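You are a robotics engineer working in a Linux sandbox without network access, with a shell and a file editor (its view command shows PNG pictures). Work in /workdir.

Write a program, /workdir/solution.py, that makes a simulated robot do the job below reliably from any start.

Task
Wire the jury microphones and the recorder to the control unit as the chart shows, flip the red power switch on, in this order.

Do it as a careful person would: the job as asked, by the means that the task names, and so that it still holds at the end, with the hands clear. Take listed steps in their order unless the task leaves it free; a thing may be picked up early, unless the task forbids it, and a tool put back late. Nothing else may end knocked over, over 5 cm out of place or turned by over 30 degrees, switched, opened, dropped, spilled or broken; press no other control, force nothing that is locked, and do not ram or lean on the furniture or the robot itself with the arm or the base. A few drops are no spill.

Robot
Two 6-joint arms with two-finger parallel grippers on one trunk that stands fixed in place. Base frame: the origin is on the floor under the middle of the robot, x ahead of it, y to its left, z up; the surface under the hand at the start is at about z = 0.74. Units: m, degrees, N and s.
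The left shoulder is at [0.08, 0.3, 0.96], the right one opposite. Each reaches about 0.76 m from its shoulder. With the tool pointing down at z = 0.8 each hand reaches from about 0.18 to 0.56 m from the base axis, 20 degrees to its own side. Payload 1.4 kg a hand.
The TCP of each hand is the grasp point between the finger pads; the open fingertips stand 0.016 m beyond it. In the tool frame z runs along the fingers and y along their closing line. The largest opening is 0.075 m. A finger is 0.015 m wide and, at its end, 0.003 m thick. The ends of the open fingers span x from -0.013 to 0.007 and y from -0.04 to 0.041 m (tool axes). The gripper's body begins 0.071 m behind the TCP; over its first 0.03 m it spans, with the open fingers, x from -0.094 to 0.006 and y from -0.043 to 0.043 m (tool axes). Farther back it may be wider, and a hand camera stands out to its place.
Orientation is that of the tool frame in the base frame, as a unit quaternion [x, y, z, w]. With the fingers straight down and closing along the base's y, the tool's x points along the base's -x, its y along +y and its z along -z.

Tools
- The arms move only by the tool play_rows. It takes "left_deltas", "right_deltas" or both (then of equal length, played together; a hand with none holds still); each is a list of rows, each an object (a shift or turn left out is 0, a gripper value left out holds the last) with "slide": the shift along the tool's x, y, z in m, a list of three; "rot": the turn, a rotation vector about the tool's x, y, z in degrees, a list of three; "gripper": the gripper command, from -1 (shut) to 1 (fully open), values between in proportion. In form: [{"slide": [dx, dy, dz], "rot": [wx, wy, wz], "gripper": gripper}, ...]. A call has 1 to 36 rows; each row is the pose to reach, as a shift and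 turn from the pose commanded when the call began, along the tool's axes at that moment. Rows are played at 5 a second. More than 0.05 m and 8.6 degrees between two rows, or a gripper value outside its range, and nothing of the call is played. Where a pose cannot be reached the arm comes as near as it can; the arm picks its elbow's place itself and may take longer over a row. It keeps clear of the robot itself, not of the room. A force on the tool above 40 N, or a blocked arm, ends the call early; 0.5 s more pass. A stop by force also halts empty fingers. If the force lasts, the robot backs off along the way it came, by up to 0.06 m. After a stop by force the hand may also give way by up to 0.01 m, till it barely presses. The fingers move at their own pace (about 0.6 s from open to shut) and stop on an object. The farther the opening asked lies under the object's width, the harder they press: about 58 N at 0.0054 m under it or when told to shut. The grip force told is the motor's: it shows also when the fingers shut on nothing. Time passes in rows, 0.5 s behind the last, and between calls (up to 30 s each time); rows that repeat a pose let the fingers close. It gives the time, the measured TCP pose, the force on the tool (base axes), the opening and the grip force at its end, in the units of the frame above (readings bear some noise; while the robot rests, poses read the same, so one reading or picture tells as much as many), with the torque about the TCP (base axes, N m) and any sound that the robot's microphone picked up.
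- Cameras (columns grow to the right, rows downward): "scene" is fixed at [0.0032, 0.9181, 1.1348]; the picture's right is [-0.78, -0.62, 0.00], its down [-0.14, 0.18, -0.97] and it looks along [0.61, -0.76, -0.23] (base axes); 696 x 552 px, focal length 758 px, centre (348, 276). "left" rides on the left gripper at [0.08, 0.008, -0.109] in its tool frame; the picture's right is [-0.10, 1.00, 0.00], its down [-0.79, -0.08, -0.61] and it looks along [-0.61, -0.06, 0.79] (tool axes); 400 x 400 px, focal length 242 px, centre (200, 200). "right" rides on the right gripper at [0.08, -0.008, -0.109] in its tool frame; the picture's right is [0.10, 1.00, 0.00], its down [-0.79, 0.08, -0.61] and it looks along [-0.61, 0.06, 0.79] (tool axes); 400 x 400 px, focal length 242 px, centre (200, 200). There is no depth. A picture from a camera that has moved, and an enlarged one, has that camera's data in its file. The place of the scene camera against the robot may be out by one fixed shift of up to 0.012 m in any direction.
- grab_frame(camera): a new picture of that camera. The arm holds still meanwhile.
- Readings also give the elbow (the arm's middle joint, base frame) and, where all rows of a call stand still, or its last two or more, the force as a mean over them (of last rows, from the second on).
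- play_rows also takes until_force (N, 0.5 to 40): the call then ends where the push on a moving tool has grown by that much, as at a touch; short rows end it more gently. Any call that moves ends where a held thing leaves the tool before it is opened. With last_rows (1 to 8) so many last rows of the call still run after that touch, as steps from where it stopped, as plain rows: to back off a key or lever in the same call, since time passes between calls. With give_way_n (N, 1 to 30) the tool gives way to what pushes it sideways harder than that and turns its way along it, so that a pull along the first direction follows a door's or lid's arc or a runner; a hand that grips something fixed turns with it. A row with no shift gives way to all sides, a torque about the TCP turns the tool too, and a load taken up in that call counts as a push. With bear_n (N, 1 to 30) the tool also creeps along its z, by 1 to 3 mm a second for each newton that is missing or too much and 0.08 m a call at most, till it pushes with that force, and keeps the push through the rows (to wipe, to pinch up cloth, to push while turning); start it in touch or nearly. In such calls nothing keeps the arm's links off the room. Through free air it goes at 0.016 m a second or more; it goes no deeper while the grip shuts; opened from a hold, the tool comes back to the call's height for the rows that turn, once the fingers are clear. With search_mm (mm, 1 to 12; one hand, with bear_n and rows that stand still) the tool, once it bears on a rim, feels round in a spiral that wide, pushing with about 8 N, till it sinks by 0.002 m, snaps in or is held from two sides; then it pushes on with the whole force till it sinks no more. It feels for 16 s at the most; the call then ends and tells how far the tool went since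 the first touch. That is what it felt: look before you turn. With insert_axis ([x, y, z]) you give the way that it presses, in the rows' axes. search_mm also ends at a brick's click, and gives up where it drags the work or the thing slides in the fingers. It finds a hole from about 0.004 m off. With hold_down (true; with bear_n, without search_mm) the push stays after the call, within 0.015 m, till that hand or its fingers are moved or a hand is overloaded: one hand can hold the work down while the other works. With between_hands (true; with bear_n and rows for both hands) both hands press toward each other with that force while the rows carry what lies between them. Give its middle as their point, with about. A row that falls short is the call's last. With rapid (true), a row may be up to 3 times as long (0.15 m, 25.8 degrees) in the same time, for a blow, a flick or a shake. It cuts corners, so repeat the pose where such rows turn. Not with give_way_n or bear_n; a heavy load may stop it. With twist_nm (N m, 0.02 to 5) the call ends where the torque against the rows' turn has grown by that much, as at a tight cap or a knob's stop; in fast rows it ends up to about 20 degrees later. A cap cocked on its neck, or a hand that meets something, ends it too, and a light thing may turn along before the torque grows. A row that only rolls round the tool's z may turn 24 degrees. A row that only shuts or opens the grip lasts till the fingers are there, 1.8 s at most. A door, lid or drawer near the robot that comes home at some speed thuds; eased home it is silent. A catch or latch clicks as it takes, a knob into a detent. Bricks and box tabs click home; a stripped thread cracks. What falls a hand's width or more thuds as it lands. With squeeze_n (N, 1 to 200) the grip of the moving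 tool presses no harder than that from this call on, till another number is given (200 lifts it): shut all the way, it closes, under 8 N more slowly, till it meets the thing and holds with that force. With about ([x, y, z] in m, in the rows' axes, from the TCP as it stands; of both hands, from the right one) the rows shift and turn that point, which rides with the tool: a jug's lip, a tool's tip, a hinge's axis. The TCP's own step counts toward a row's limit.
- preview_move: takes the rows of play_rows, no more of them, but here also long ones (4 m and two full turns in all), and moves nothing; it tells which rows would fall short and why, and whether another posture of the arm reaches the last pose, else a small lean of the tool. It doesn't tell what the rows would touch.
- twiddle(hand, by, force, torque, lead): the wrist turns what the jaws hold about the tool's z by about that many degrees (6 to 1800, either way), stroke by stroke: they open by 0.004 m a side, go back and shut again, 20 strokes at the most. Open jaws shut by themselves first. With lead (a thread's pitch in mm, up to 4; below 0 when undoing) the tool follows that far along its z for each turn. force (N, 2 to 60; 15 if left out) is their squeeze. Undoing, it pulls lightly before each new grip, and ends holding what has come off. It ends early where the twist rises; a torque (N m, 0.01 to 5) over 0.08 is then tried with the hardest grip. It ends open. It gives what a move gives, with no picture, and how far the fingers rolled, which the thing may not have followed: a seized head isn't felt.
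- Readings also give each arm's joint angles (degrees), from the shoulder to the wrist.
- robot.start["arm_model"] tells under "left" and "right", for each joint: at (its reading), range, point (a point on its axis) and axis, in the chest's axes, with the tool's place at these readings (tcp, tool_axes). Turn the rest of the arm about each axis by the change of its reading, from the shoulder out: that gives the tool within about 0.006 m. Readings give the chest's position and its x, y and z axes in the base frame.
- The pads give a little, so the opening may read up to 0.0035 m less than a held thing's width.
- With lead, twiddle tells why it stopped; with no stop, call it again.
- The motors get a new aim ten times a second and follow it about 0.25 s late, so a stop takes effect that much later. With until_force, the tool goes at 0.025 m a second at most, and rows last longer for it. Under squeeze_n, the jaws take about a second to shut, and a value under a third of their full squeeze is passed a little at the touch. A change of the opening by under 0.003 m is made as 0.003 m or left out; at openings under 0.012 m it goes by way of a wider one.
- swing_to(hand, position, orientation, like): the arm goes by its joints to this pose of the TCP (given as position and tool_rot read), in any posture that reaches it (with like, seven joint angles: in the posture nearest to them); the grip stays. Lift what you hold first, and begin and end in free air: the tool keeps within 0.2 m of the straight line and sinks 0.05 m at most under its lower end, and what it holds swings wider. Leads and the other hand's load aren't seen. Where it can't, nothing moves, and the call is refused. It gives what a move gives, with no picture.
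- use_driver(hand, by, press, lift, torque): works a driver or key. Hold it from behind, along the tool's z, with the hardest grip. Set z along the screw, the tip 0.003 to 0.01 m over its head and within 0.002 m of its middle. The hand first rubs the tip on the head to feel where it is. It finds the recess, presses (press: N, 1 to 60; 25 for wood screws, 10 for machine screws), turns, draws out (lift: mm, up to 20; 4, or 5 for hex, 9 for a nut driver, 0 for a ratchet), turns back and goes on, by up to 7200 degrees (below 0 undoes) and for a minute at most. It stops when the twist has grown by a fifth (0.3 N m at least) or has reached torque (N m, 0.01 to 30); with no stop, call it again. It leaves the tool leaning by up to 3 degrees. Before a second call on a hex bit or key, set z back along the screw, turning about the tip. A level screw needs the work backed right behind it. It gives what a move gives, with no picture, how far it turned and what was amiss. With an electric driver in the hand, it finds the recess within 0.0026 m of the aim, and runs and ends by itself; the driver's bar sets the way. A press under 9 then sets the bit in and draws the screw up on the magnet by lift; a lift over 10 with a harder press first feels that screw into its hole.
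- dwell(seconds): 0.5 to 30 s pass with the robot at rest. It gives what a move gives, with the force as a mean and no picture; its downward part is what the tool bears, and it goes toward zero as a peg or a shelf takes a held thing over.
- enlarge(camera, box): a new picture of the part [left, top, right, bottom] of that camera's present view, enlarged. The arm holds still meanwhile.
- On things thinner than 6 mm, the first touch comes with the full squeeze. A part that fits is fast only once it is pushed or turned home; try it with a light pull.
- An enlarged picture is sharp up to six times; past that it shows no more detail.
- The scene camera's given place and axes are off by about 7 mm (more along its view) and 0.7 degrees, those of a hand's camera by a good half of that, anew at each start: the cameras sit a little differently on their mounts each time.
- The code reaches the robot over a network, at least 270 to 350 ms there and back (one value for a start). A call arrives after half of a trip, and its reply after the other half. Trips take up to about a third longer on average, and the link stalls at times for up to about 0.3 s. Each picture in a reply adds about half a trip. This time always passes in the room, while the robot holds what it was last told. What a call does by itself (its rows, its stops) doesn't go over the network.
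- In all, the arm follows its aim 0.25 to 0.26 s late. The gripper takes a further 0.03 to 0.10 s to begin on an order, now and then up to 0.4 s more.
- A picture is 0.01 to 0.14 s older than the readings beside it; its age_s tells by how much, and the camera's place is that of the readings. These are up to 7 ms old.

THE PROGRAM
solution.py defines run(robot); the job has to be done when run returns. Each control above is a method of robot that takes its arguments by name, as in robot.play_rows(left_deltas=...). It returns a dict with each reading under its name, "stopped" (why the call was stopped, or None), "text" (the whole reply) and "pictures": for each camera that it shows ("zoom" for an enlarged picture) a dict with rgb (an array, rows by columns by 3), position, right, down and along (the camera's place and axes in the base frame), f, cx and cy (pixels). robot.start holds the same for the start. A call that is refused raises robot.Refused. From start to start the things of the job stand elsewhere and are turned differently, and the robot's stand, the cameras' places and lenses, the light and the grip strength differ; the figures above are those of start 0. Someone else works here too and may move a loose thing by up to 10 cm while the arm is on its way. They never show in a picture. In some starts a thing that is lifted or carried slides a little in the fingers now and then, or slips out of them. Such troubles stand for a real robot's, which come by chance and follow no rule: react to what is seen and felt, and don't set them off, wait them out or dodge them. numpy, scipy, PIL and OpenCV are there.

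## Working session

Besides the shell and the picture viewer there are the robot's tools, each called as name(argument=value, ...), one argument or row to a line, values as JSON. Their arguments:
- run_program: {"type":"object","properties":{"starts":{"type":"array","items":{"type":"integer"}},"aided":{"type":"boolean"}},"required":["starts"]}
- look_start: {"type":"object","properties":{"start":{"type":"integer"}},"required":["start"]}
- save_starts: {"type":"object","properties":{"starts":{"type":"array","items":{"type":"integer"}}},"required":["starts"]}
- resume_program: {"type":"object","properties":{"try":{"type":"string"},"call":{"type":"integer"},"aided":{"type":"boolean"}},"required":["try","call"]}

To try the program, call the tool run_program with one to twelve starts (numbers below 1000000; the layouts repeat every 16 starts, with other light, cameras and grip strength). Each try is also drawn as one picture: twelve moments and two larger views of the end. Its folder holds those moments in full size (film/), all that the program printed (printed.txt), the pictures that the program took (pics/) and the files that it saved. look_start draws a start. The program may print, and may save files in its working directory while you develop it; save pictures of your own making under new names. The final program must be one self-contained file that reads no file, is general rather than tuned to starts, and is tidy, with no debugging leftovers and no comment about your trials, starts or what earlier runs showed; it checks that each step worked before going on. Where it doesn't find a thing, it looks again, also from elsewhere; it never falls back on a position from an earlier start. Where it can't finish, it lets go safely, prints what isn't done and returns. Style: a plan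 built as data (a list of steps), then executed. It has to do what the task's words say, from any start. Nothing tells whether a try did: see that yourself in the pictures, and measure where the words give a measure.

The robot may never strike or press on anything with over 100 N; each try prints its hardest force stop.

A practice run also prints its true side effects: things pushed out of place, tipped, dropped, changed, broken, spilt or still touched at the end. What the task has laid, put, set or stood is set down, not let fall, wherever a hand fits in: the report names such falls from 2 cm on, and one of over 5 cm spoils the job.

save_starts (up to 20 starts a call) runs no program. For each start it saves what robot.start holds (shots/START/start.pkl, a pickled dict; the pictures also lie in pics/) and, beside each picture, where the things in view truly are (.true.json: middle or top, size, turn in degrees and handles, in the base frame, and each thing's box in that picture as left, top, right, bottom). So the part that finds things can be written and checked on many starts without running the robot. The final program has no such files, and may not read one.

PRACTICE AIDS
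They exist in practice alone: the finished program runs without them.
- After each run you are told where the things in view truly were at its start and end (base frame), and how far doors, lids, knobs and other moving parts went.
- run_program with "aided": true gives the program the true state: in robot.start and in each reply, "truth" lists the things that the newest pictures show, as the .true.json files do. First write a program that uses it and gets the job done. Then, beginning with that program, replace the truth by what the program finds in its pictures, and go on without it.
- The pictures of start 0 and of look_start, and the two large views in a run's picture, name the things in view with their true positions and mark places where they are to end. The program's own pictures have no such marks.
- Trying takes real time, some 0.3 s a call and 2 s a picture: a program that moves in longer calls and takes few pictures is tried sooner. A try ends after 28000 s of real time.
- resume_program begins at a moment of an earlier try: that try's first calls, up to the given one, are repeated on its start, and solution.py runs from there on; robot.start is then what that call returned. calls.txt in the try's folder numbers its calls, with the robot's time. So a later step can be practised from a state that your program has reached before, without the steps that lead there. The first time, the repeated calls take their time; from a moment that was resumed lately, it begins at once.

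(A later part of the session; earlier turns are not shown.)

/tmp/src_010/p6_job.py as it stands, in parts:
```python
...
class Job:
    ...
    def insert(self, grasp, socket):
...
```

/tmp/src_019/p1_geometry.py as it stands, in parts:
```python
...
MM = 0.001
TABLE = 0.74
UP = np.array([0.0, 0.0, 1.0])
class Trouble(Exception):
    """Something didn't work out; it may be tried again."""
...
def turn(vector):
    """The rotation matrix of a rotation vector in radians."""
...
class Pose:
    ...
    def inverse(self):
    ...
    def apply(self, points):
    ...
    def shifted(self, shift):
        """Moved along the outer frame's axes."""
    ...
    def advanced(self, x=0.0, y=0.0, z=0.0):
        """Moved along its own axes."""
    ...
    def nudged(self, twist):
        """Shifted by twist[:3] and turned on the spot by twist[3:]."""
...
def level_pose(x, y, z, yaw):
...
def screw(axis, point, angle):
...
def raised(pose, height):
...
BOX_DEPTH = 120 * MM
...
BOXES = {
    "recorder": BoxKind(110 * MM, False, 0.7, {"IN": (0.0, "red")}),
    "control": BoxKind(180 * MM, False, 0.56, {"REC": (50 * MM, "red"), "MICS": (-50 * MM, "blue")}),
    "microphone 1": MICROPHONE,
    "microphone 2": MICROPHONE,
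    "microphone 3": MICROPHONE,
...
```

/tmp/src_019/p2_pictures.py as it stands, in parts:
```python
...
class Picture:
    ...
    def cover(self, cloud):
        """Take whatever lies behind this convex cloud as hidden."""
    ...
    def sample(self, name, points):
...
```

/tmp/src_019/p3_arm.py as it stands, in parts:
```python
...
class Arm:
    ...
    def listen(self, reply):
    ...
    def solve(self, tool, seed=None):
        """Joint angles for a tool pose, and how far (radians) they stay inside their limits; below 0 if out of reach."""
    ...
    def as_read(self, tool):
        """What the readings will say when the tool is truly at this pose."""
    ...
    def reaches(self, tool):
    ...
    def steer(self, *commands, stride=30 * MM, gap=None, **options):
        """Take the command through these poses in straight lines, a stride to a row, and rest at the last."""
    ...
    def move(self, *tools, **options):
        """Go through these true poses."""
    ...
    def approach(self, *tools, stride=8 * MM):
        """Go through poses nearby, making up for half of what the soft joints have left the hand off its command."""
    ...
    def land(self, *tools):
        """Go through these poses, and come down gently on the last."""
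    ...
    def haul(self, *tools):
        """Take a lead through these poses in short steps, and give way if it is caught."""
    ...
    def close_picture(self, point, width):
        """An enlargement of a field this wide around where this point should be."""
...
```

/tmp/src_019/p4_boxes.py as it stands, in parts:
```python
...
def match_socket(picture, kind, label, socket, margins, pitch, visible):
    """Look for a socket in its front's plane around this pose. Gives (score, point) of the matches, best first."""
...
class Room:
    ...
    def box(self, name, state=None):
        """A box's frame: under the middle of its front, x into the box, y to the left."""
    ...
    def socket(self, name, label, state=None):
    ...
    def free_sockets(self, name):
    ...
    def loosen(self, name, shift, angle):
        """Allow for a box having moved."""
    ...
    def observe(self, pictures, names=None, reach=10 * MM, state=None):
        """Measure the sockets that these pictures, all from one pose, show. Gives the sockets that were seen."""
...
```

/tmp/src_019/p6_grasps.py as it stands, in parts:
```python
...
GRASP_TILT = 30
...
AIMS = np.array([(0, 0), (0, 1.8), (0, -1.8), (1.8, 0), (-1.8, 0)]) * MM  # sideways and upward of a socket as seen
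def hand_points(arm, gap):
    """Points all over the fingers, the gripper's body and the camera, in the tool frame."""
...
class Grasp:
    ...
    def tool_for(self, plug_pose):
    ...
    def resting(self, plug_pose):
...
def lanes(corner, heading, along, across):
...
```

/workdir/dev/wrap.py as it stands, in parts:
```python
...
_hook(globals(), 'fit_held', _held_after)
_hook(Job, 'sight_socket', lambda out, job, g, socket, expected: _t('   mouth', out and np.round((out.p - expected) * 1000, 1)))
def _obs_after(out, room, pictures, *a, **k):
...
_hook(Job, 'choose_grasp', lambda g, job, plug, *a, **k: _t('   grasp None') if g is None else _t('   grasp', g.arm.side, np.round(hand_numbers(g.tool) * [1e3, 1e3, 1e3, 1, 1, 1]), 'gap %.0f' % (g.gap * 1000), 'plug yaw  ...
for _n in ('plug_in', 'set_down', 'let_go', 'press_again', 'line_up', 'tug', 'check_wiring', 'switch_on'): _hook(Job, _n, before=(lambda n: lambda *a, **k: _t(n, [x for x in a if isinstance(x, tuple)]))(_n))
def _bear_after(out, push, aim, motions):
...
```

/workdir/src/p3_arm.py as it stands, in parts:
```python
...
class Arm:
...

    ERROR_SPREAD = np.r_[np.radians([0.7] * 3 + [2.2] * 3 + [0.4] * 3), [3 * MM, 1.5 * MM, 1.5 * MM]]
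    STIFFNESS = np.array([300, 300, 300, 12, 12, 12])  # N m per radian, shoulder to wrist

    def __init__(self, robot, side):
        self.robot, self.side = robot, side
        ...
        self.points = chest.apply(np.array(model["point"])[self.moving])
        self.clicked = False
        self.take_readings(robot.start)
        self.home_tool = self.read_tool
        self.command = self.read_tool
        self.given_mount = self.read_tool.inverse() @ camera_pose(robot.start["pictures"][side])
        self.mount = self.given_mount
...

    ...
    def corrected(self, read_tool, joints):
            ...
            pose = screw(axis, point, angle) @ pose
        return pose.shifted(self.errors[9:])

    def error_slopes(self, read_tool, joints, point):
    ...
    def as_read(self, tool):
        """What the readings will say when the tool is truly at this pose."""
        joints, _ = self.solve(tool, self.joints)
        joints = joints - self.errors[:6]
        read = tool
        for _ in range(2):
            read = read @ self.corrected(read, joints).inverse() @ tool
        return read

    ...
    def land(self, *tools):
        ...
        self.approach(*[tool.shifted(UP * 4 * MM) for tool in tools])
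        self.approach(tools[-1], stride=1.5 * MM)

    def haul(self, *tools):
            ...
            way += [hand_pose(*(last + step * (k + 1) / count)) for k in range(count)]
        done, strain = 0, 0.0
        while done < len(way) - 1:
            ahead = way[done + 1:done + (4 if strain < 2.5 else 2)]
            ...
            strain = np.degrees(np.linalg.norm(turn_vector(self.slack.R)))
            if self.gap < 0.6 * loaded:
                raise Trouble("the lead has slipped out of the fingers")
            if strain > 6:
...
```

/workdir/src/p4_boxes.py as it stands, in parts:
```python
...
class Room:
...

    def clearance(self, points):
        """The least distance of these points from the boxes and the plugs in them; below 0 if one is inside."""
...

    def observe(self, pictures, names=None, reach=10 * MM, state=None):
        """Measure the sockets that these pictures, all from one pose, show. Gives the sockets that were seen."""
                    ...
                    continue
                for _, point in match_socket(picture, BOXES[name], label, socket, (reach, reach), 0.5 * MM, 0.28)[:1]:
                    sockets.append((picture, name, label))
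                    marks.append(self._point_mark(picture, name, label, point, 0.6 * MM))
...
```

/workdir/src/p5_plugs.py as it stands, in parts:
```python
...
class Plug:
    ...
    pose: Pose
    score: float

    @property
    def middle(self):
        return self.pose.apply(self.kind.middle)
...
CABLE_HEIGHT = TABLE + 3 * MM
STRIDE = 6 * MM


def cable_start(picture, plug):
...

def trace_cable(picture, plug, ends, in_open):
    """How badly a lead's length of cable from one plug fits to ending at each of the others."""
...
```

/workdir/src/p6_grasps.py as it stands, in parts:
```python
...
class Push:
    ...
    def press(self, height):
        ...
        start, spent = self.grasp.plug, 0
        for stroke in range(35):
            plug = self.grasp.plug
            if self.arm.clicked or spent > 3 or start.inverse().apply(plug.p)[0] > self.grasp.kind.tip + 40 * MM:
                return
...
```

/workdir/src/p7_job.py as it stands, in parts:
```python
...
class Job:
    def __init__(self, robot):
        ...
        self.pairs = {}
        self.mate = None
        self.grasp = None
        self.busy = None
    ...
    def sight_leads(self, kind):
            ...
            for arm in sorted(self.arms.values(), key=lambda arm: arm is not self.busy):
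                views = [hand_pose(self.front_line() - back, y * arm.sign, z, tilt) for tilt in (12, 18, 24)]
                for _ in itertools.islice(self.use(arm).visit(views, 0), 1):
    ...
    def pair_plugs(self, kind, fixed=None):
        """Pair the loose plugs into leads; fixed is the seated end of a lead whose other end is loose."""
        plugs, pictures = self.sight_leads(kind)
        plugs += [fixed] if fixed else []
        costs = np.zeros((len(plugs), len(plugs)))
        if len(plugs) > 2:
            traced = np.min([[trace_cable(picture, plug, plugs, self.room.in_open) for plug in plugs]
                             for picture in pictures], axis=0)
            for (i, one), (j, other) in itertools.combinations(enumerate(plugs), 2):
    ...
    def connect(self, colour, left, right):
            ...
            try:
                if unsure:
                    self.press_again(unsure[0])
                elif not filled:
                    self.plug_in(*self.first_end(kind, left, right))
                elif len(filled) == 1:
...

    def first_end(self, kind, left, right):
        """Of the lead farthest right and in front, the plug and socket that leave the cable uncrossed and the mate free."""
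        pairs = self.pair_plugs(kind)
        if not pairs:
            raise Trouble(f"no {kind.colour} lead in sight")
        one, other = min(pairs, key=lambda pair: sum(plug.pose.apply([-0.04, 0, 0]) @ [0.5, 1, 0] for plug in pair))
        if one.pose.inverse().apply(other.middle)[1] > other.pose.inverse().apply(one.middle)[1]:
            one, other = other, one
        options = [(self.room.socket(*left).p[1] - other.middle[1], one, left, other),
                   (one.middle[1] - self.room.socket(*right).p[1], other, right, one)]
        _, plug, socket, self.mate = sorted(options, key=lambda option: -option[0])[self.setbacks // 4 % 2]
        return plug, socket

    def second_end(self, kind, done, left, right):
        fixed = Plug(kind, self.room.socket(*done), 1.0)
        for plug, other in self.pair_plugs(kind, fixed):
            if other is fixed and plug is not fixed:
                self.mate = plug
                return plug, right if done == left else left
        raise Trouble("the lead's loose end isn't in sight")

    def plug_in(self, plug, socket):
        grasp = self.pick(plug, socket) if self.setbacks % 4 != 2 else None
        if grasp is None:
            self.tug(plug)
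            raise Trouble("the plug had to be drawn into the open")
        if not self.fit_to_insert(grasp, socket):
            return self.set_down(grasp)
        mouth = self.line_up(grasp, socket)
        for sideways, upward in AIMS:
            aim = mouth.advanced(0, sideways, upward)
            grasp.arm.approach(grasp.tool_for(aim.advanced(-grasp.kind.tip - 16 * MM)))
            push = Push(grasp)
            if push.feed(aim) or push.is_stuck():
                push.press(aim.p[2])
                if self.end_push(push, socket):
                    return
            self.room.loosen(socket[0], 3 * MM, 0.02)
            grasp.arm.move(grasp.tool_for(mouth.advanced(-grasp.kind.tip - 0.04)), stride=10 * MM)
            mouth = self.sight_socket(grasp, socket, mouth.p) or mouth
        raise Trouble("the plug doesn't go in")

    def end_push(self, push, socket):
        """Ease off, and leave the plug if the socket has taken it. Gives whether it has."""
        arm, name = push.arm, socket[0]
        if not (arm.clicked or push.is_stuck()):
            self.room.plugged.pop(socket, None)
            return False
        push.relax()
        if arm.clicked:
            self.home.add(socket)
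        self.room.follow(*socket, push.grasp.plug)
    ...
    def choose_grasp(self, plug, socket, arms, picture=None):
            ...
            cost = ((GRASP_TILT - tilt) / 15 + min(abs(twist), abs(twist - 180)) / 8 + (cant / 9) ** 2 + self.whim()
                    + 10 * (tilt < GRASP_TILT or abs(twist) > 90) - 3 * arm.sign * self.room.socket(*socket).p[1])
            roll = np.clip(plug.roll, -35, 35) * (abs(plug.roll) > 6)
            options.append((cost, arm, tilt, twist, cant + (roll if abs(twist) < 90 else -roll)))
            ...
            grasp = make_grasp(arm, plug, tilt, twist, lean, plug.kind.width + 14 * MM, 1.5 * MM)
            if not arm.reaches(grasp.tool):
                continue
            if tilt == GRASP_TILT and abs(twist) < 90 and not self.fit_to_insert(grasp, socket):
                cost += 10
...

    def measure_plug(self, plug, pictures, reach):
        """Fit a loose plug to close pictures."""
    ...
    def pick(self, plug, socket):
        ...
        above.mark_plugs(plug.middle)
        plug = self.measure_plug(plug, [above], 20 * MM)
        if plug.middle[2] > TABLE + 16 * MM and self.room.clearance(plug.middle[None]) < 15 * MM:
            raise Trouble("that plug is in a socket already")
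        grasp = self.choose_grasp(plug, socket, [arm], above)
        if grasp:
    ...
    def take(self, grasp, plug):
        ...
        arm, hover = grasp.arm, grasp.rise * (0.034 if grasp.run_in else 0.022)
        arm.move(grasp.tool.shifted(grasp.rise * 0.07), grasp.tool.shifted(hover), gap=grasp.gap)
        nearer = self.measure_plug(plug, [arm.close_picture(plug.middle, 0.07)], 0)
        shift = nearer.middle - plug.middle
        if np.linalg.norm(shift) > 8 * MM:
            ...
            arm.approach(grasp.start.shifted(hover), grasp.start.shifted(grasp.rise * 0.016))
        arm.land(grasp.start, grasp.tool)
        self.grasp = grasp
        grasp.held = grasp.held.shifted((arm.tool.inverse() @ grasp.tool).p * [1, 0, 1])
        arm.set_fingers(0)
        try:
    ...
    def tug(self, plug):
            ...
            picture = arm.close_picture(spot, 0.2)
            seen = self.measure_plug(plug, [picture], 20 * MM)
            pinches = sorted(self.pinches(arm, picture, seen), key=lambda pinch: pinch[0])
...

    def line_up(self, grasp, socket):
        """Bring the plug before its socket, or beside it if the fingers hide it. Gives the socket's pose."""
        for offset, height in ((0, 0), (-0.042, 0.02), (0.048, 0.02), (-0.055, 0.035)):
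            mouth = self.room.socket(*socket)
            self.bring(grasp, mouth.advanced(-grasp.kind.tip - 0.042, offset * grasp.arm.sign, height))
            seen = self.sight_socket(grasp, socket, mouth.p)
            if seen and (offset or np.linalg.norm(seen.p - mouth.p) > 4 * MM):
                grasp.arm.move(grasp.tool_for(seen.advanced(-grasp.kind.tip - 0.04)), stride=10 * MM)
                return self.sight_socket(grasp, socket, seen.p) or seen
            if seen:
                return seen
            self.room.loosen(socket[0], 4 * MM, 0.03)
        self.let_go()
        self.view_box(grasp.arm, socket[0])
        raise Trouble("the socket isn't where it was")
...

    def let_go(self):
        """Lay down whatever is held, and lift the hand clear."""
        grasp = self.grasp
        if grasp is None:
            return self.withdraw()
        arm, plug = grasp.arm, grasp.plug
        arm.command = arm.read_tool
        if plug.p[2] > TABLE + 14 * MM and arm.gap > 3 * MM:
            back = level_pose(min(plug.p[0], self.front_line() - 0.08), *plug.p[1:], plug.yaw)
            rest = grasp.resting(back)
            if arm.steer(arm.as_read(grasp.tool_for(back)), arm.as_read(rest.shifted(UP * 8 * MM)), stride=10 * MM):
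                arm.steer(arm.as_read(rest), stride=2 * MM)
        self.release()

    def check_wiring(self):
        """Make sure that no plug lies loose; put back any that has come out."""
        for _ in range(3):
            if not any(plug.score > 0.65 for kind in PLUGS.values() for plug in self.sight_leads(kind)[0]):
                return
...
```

View /workdir/dev/t.png

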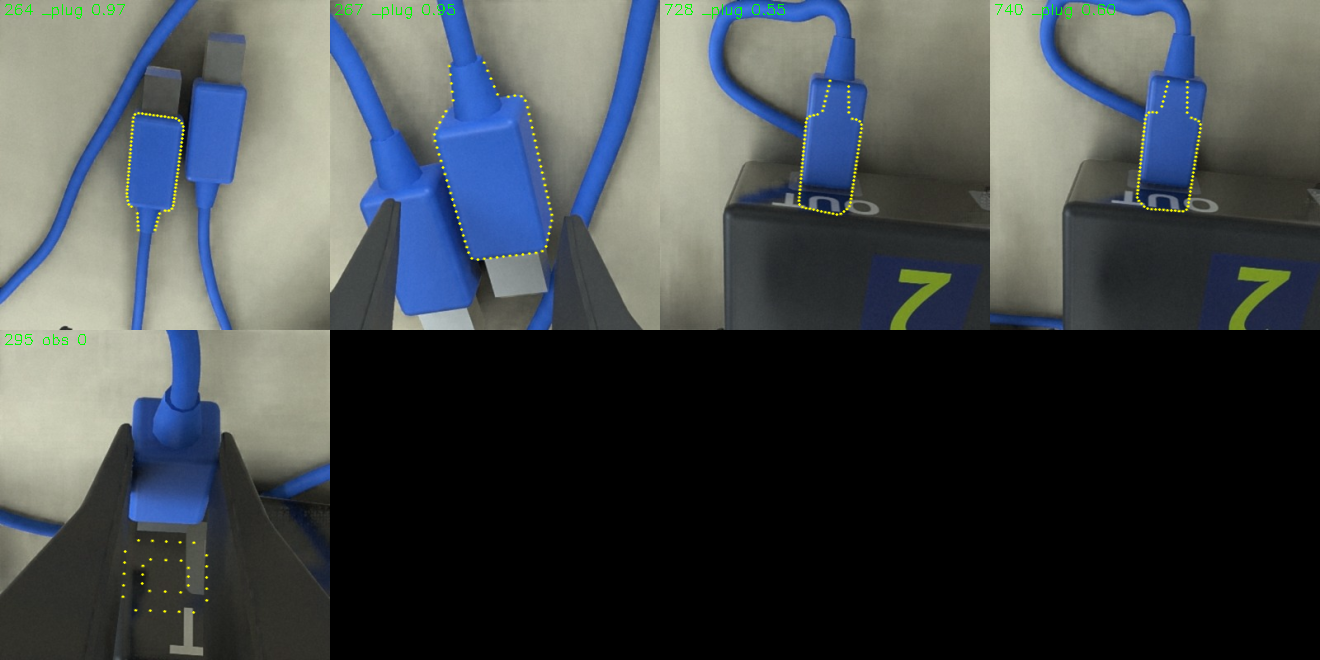

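```bash
cd /workdir && export OMP_NUM_THREADS=1 OPENBLAS_NUM_THREADS=1 && python - <<'E'
import sys; sys.path.insert(0,'dev')
from ed import F
a=F(3)
a.r("""    STIFFNESS = np.array([300, 300, 300, 12, 12, 12])  # N m per radian, shoulder to wrist
""","""    STIFFNESS = np.array([300, 300, 300, 12, 12, 12])  # N m per radian, shoulder to wrist
    PLAY = np.radians(0.165)  # the most that the arm lags behind the motor of its upright shoulder joint
""")
a.r("""        self.clicked = False
        self.take_readings(robot.start)
        self.home_tool = self.read_tool
        self.command = self.read_tool
""","""        self.home_tool = self.command = self.tool_in(robot.start)
        self.clicked = self.strained = False
        self.pan, self.lag = self.home[0], 0.0
        self.take_readings(robot.start)
""")
a.d("take_readings",'''
    def tool_in(self, reply):
        return Pose(Rotation.from_quat(reply[self.side + "_tool_rot"]).as_matrix(), np.array(reply[self.side + "_position"]))

    def take_readings(self, reply):
        self.read_tool = self.tool_in(reply)
        self.joints = np.radians(reply[self.side + "_joint angles"])[self.moving]
        self.gap = reply[self.side + "_finger_gap"]
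        pan = self.solve(self.read_tool, self.joints)[0][0]
        self.pan, self.lag = pan, np.clip(self.lag + pan - self.pan, -self.PLAY, self.PLAY)
        self.listen(reply)
''')
a.r("""        return pose.shifted(self.errors[9:])
""","""        return screw(self.axes[0], self.points[0], -self.lag) @ pose.shifted(self.errors[9:])
""")
a.r("""        joints, _ = self.solve(tool, self.joints)
        joints = joints - self.errors[:6]
        read = tool
""","""        joints, _ = self.solve(tool, self.joints)
        swing = joints[0] - self.solve(self.tool, self.joints)[0][0]
        taken_up = np.clip(self.lag + 4 * swing, -self.PLAY, self.PLAY) - self.lag
        read = tool = screw(self.axes[0], self.points[0], taken_up) @ tool
        joints = joints - self.errors[:6]
""")
a.r("""        self.approach(tools[-1], stride=1.5 * MM)
""","""        self.approach(tools[-1], stride=1.5 * MM)
""")
a.r("""        done, strain = 0, 0.0
""","""        done, strain, self.strained = 0, 0.0, False
""")
a.r("""            if self.gap < 0.6 * loaded:
""","""            self.strained |= strain > 2.5
            if self.gap < 0.6 * loaded:
""")
b=F(4)
b.r('''    def clearance(self, points):''','''    def beneath(self, points):
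        """Whether these points of the table lie under a box."""
        return np.any([(np.abs(self.box(name).advanced(x=BOX_DEPTH / 2).inverse().apply(points)[..., :2])
                        < np.array([BOX_DEPTH, BOXES[name].width]) / 2 - 3 * MM).all(-1) for name in self.known], axis=0)

    def nearest_socket(self, point, colour):
        sockets = [(name, label) for name, kind in BOXES.items() for label, (_, takes) in kind.sockets.items() if takes == colour]
        return min(sockets, key=lambda socket: np.linalg.norm(self.socket(*socket).p - point))

    def front_line(self, right=-1.0, left=1.0):
        """How far forward the boxes stand between these two values of y."""
        fronts = np.vstack([self.box(name).apply(np.linspace(-0.5, 0.5, 5)[:, None] * [0, BOXES[name].width, 0]) for name in BOXES])
        beside = np.maximum(right - fronts[:, 1], fronts[:, 1] - left).clip(0)
        return fronts[beside <= beside.min() + 0.05, 0].min()

    def clearance(self, points):''')
b.r("def observe(self, pictures, names=None, reach=10 * MM, state=None):","def observe(self, pictures, names=None, reach=10 * MM, depths=(0,), state=None):")
b.r("""                for _, point in match_socket(picture, BOXES[name], label, socket, (reach, reach), 0.5 * MM, 0.28)[:1]:
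""","""                matches = [match for depth in depths for match in match_socket(
                    picture, BOXES[name], label, socket.advanced(depth), (reach, min(reach, 16 * MM)), 0.5 * MM, 0.28)]
                for _, point in sorted(matches, key=lambda match: -match[0])[:1]:
""")
p=F(5)
p.r("""    score: float

""","""    score: float
    anchor: np.ndarray = None  # where its cable is pinned under a box

""")
p.r('''def trace_cable(''','''def find_anchor(pictures, plug, room):
    """The point a leash's length along a plug's cable, if the cable has run under a box by then."""
    ends = [list(follow_cable(picture, plug, room.in_open, LEASH))[-1] for picture in pictures]
    _, paths, _ = min(ends, key=lambda end: end[2][0])
    points = on_table(paths[0])
    return points[-1] if room.beneath(points).sum() > 2 else None


def trace_cable(''')
p.r("STRIDE = 6 * MM\n","STRIDE = 6 * MM\nLEASH = 150 * MM\n")
j=F(7)
j.r("""        self.mate = None
""","""        self.loose, self.maps = [], []
        self.mate = None
        self.anchor = None
""")
j.d("front_line","")
j.s=j.s.replace("self.front_line()","self.room.front_line()"); open(j.p,'w').write(j.s)
j.r("""        plugs, pictures = self.sight_leads(kind)
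        plugs += [fixed] if fixed else []
""","""        self.loose, self.maps = self.sight_leads(kind)
        for plug in self.loose:
            plug.anchor = find_anchor(self.maps, plug, self.room)
        plugs = self.loose + [fixed] * (fixed is not None)
""")
j.r("""                             for picture in pictures], axis=0)""","""                             for picture in self.maps], axis=0)""")
j.r("""            try:
                if unsure:
""","""            try:
                for name, _ in (left, right) * (self.setbacks > 0):
                    if self.room.free_sockets(name):
                        self.room.loosen(name, 5 * MM, 0.05)
                        self.view_box(self.arm_for(self.room.box(name).p), name)
                if unsure:
""")
j.d("first_end",'''
    def first_end(self, kind, left, right):
        """Choose the lead for two sockets, and the plug to begin with. Gives that plug and its socket.

        A pinned lead serves the socket next to where it is pinned. Otherwise the lead farthest right and in front
        is taken, so that the cable stays uncrossed and the other plug free.
        """
        def rank(pair):
            homes = [self.room.nearest_socket(plug.anchor, kind.colour) for plug in pair if plug.anchor is not None]
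            claim = sum(-1 if home in (left, right) else home not in self.room.plugged for home in homes)
            return claim + sum(plug.pose.apply([-0.04, 0, 0]) @ [0.5, 1, 0] for plug in pair)

        pairs = self.pair_plugs(kind)
        if not pairs:
            raise Trouble(f"no {kind.colour} lead in sight")
        one, other = min(pairs, key=rank)
        if one.pose.inverse().apply(other.middle)[1] > other.pose.inverse().apply(one.middle)[1]:
            one, other = other, one
        options = [(one, left, other), (other, right, one)]
        if self.room.socket(*left).p[1] - other.middle[1] < one.middle[1] - self.room.socket(*right).p[1]:
            options.reverse()
        for short, long in ((one, other), (other, one)):
            if short.anchor is not None and long.anchor is None:
                near, far = sorted((left, right), key=lambda socket: abs(self.room.socket(*socket).p[1] - short.anchor[1]))
                options = [(long, far, short), (short, near, long)]
        plug, socket, self.mate = options[self.setbacks // 4 % 2]
        return plug, socket
''')
j.d("plug_in",'''
    def plug_in(self, plug, socket):
        if self.room.beneath(plug.pose.apply([plug.kind.tip, 0, 0])):
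            self.room.plugged[self.room.nearest_socket(plug.pose.p, plug.kind.colour)] = plug.kind
            raise Trouble("that plug is in a socket already")
        self.anchor = plug.anchor
        grasp = self.pick(plug, socket) if self.setbacks % 4 != 2 or plug.anchor is not None else None
        if grasp is None:
            self.tug(plug)
            raise Trouble("the plug had to be drawn into the open")
        if not self.fit_to_insert(grasp, socket):
            return self.set_down(grasp, plug, socket)
        mouth = self.line_up(grasp, socket)
        for sideways, upward in AIMS:
            grasp.arm.approach(grasp.tool_for(mouth.advanced(-grasp.kind.tip - 21 * MM)))
            mouth = self.sight_socket(grasp, socket, mouth.p) or mouth
            aim, push = mouth.advanced(0, sideways, upward), Push(grasp)
            if push.feed(aim) or push.is_stuck():
                push.press(aim.p[2])
                if self.end_push(push, socket):
                    return
            self.room.loosen(socket[0], 3 * MM, 0.02)
            grasp.arm.move(grasp.tool_for(mouth.advanced(-grasp.kind.tip - self.leeway)), stride=10 * MM)
        raise Trouble("the plug doesn't go in")

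    @property
    def leeway(self):
        """How far a carried plug keeps from the boxes; less where its cable is pinned."""
        return 42 * MM if self.anchor is None else 27 * MM
''')
j.r("""                    + 10 * (tilt < GRASP_TILT or abs(twist) > 90) - 3 * arm.sign * self.room.socket(*socket).p[1])
""","""                    + max(10 * (tilt < GRASP_TILT), 16 * (abs(twist) > 90)) - 3 * arm.sign * self.room.socket(*socket).p[1])
""")
j.r("""            if not arm.reaches(grasp.tool):
                continue
""","""            turned = plug.pose.nudged(np.r_[0, 0, 0, 0, 0, -np.clip(plug.pose.yaw, -0.8, 0.8)])
            if not (arm.reaches(grasp.tool) and arm.reaches(grasp.tool_for(turned))):
                continue
""")
j.d("measure_plug",'''
    def measure_plug(self, plug, picture, reach):
        """Fit a plug to a close picture. Unless it was clearly raised, it is expected to lie level on the table."""
        pose, kind = plug.pose, plug.kind
        if plug.middle[2] < TABLE + kind.height / 2 + 4 * MM:
            level = level_pose(*plug.middle[:2], TABLE + kind.height / 2, pose.yaw)
            pose = Pose(level.R @ turn([np.radians(plug.roll), 0, 0]), level.p).advanced(*-kind.middle)
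        if reach:
            pose = slide_outline(picture, kind, pose, reach)[1]
        pose, agreed = fit_plug([picture], kind, pose, np.r_[10 * MM, 10 * MM, 2 * MM, np.radians([8, 4, 15])])
        if agreed < 0.5:
            raise Trouble("the plug isn't where it was")
        return Plug(kind, pose, agreed)
''')
j.r("""        plug = self.measure_plug(plug, [above], 20 * MM)
        if plug.middle[2] > TABLE + 16 * MM and self.room.clearance(plug.middle[None]) < 15 * MM:
            raise Trouble("that plug is in a socket already")
""","""        plug = self.measure_plug(plug, above, 20 * MM)
""")
j.r("""        arm.move(grasp.tool.shifted(grasp.rise * 0.07), grasp.tool.shifted(hover), gap=grasp.gap)
        nearer = self.measure_plug(plug, [arm.close_picture(plug.middle, 0.07)], 0)
""","""        arm.move(grasp.tool.shifted(grasp.rise * 0.07), grasp.tool.shifted(hover), gap=grasp.gap, stride=18 * MM)
        nearer = self.measure_plug(plug, arm.close_picture(plug.middle, 0.07), 0)
""")
j.r("""        arm.land(grasp.start, grasp.tool)
""","""        arm.land(grasp.start, grasp.tool)
        if arm.tool.p[2] - grasp.tool.p[2] > 6 * MM:
            raise Trouble("something lies under the fingers")
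""")
j.r("seen = self.measure_plug(plug, [picture], 20 * MM)","seen = self.measure_plug(plug, picture, 20 * MM)")
j.r("""        line = self.room.front_line() - grasp.kind.tip - 0.045
""","""        line = self.room.front_line(*sorted((start.p[1], target.p[1]))) - grasp.kind.tip - self.leeway
""")
j.d("sight_socket",'''
    def sight_socket(self, grasp, socket, expected, search=False):
        """Measure the held plug and its socket. Gives the socket's pose as this view has it, or None if it is hidden."""
        picture = self.measure_held(grasp)
        if abs(grasp.plug.inverse().apply(expected)[1]) > 20 * MM:
            picture = grasp.arm.close_picture(expected, 0.13)
        picture.cover((picture.tool @ grasp.held).apply(grasp.kind.metal))
        if search:
            self.room.loosen(socket[0], 12 * MM, 0.1)
            seen = self.room.observe([picture], [socket[0]], reach=26 * MM, depths=np.arange(12, -40, -12) * MM)
        else:
            self.room.loosen(socket[0], 1 * MM, 0.005)
            seen = self.room.observe([picture], [socket[0]], reach=14 * MM)
        return grasp.arm.tool @ picture.tool.inverse() @ self.room.socket(*socket) if socket in seen else None
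''')
j.d("line_up",'''
    def line_up(self, grasp, socket):
        """Bring the plug before its socket, by way of a place beside it if the fingers hide it. Gives the socket's pose."""
        back = -grasp.kind.tip - self.leeway
        for offset, height in ((0, 0), (-0.042, 0.02), (0.048, 0.02), (-0.055, 0.035)):
            mouth = self.room.socket(*socket)
            self.bring(grasp, mouth.advanced(back, offset * grasp.arm.sign, height))
            seen = self.sight_socket(grasp, socket, mouth.p, search=grasp.arm.strained or offset != 0)
            if seen and (offset or np.linalg.norm(seen.p - mouth.p) > 6 * MM):
                grasp.arm.haul(grasp.tool_for(seen.advanced(back)))
            if seen:
                return seen
        raise Trouble("the socket isn't where it was")
''')
j.d("set_down",'''
    def places(self, grasp, yaws, former=None):
        """The poses in which a held plug can be laid down, those nearby and in the clear first."""
        kind, plug, options = grasp.kind, grasp.plug, []
        ground = lanes(np.zeros(3), [1, 0], np.arange(-kind.tail, kind.tip + 8 * MM, 3 * MM), np.arange(1.5, 23, 3) * MM)
        for x, y, yaw in itertools.product(np.arange(-75, 31, 15) * MM, np.arange(-80, 81, 20) * MM, yaws):
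            place = level_pose(plug.p[0] + x, plug.p[1] + y, TABLE + kind.height / 2, yaw)
            points, tail = place.apply(ground.reshape(-1, 3)), place.apply([-kind.tail, 0, 0])
            covered = np.max([picture.sample("is lead", points) for picture in self.maps], axis=0)
            if former is not None:
                covered *= np.abs(former.pose.inverse().apply(points)[:, 1]) > kind.width / 2 + 5 * MM
            cost = 30 * covered.mean() + np.linalg.norm(tail - plug.apply([-kind.tail, 0, 0])) / 0.05 + 1.5 * abs(yaw)
            cost += max(0, self.room.front_line() - 0.16 - place.p[0]) / 0.02
            if self.anchor is not None:
                cost += max(0, np.linalg.norm(tail - self.anchor) + 0.02 - LEASH) / (8 * MM)
            options.append((cost, place))
        for _, place in sorted(options, key=lambda option: option[0]):
            tool = grasp.resting(place)
            if (self.room.clearance(place.apply(np.vstack([kind.metal, kind.relief]))) > 14 * MM
                    and self.room.clearance(tool.apply(hand_points(grasp.arm, kind.width + 10 * MM))) > 4 * MM
                    and grasp.arm.reaches(tool)):
                yield place

    def is_handy(self, plug, socket):
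        """Whether a plug that lies so can be taken and inserted with one grip."""
        grasps = [make_grasp(arm, plug, GRASP_TILT, 0, 0, plug.kind.width + 14 * MM, 1.5 * MM) for arm in self.arms.values()]
        return any(self.room.clearance(grasp.tool.apply(hand_points(grasp.arm, grasp.gap))) > 8 * MM
                   and grasp.arm.reaches(grasp.tool) and self.fit_to_insert(grasp, socket) for grasp in grasps)

    def set_down(self, grasp, former, socket):
        """Lay the plug down where it can be taken in the right way, or else as near to that as the wrist turns."""
        yaw = grasp.plug.yaw
        yaws = np.sign(yaw) * np.arange(0, max(abs(yaw) - 0.3, 0.1), np.radians(15))
        places = list(itertools.islice(self.places(grasp, yaws, former), 40))
        if not places:
            raise Trouble("no room to lay the plug down")
        place = next((place for place in places if self.is_handy(Plug(grasp.kind, place, 1.0), socket)),
                     min(places, key=lambda place: abs(place.yaw)))
        self.lay(grasp, place)

    def lay(self, grasp, place):
        start = grasp.plug
        lifted = start.shifted(grasp.rise * max(0, TABLE + 26 * MM - start.p[2]))
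        grasp.arm.haul(grasp.tool_for(lifted), grasp.tool_for(raised(place, TABLE + 26 * MM)))
        grasp.arm.land(grasp.resting(place))
        self.release()
''')
j.d("let_go",'''
    def let_go(self):
        """Lay down whatever is held, and lift the hand clear."""
        grasp = self.grasp
        if grasp is None:
            return self.withdraw()
        arm, plug = grasp.arm, grasp.plug
        arm.command = arm.read_tool
        if plug.p[2] > TABLE + 14 * MM and arm.gap > 3 * MM:
            line = self.room.front_line(plug.p[1], plug.p[1]) - grasp.kind.tip - 0.02
            back = level_pose(min(plug.p[0], line), *plug.p[1:], plug.yaw)
            arm.steer(arm.as_read(grasp.tool_for(back)), stride=10 * MM)
            place = next(self.places(grasp, [plug.yaw]), back)
            above, rest = grasp.tool_for(raised(place, plug.p[2])), grasp.resting(place)
            if arm.steer(arm.as_read(above), arm.as_read(rest.shifted(UP * 8 * MM)), stride=10 * MM):
                arm.steer(arm.as_read(rest), stride=2 * MM)
        self.release()
''')
g=F(6)
g.r("for stroke in range(35):","for stroke in range(70):")
g.r("self.grasp.kind.tip + 40 * MM","self.grasp.kind.tip + 0.12")
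E
grep -n "fit_plug(\[\|observe(\[" src/*.py | wc -l; grep -n "self.loose" src/*.py
```

```text
9
src/p4_boxes.py:196:        self.loosen(name, 3 * MM, 0.04)
src/p4_boxes.py:210:                    self.loosen(name, 20 * MM, 0.2)
src/p7_job.py:11:        self.loose, self.maps = [], []
src/p7_job.py:100:        self.loose, self.maps = self.sight_leads(kind)
src/p7_job.py:101:        for plug in self.loose:
src/p7_job.py:103:        plugs = self.loose + [fixed] * (fixed is not None)
```

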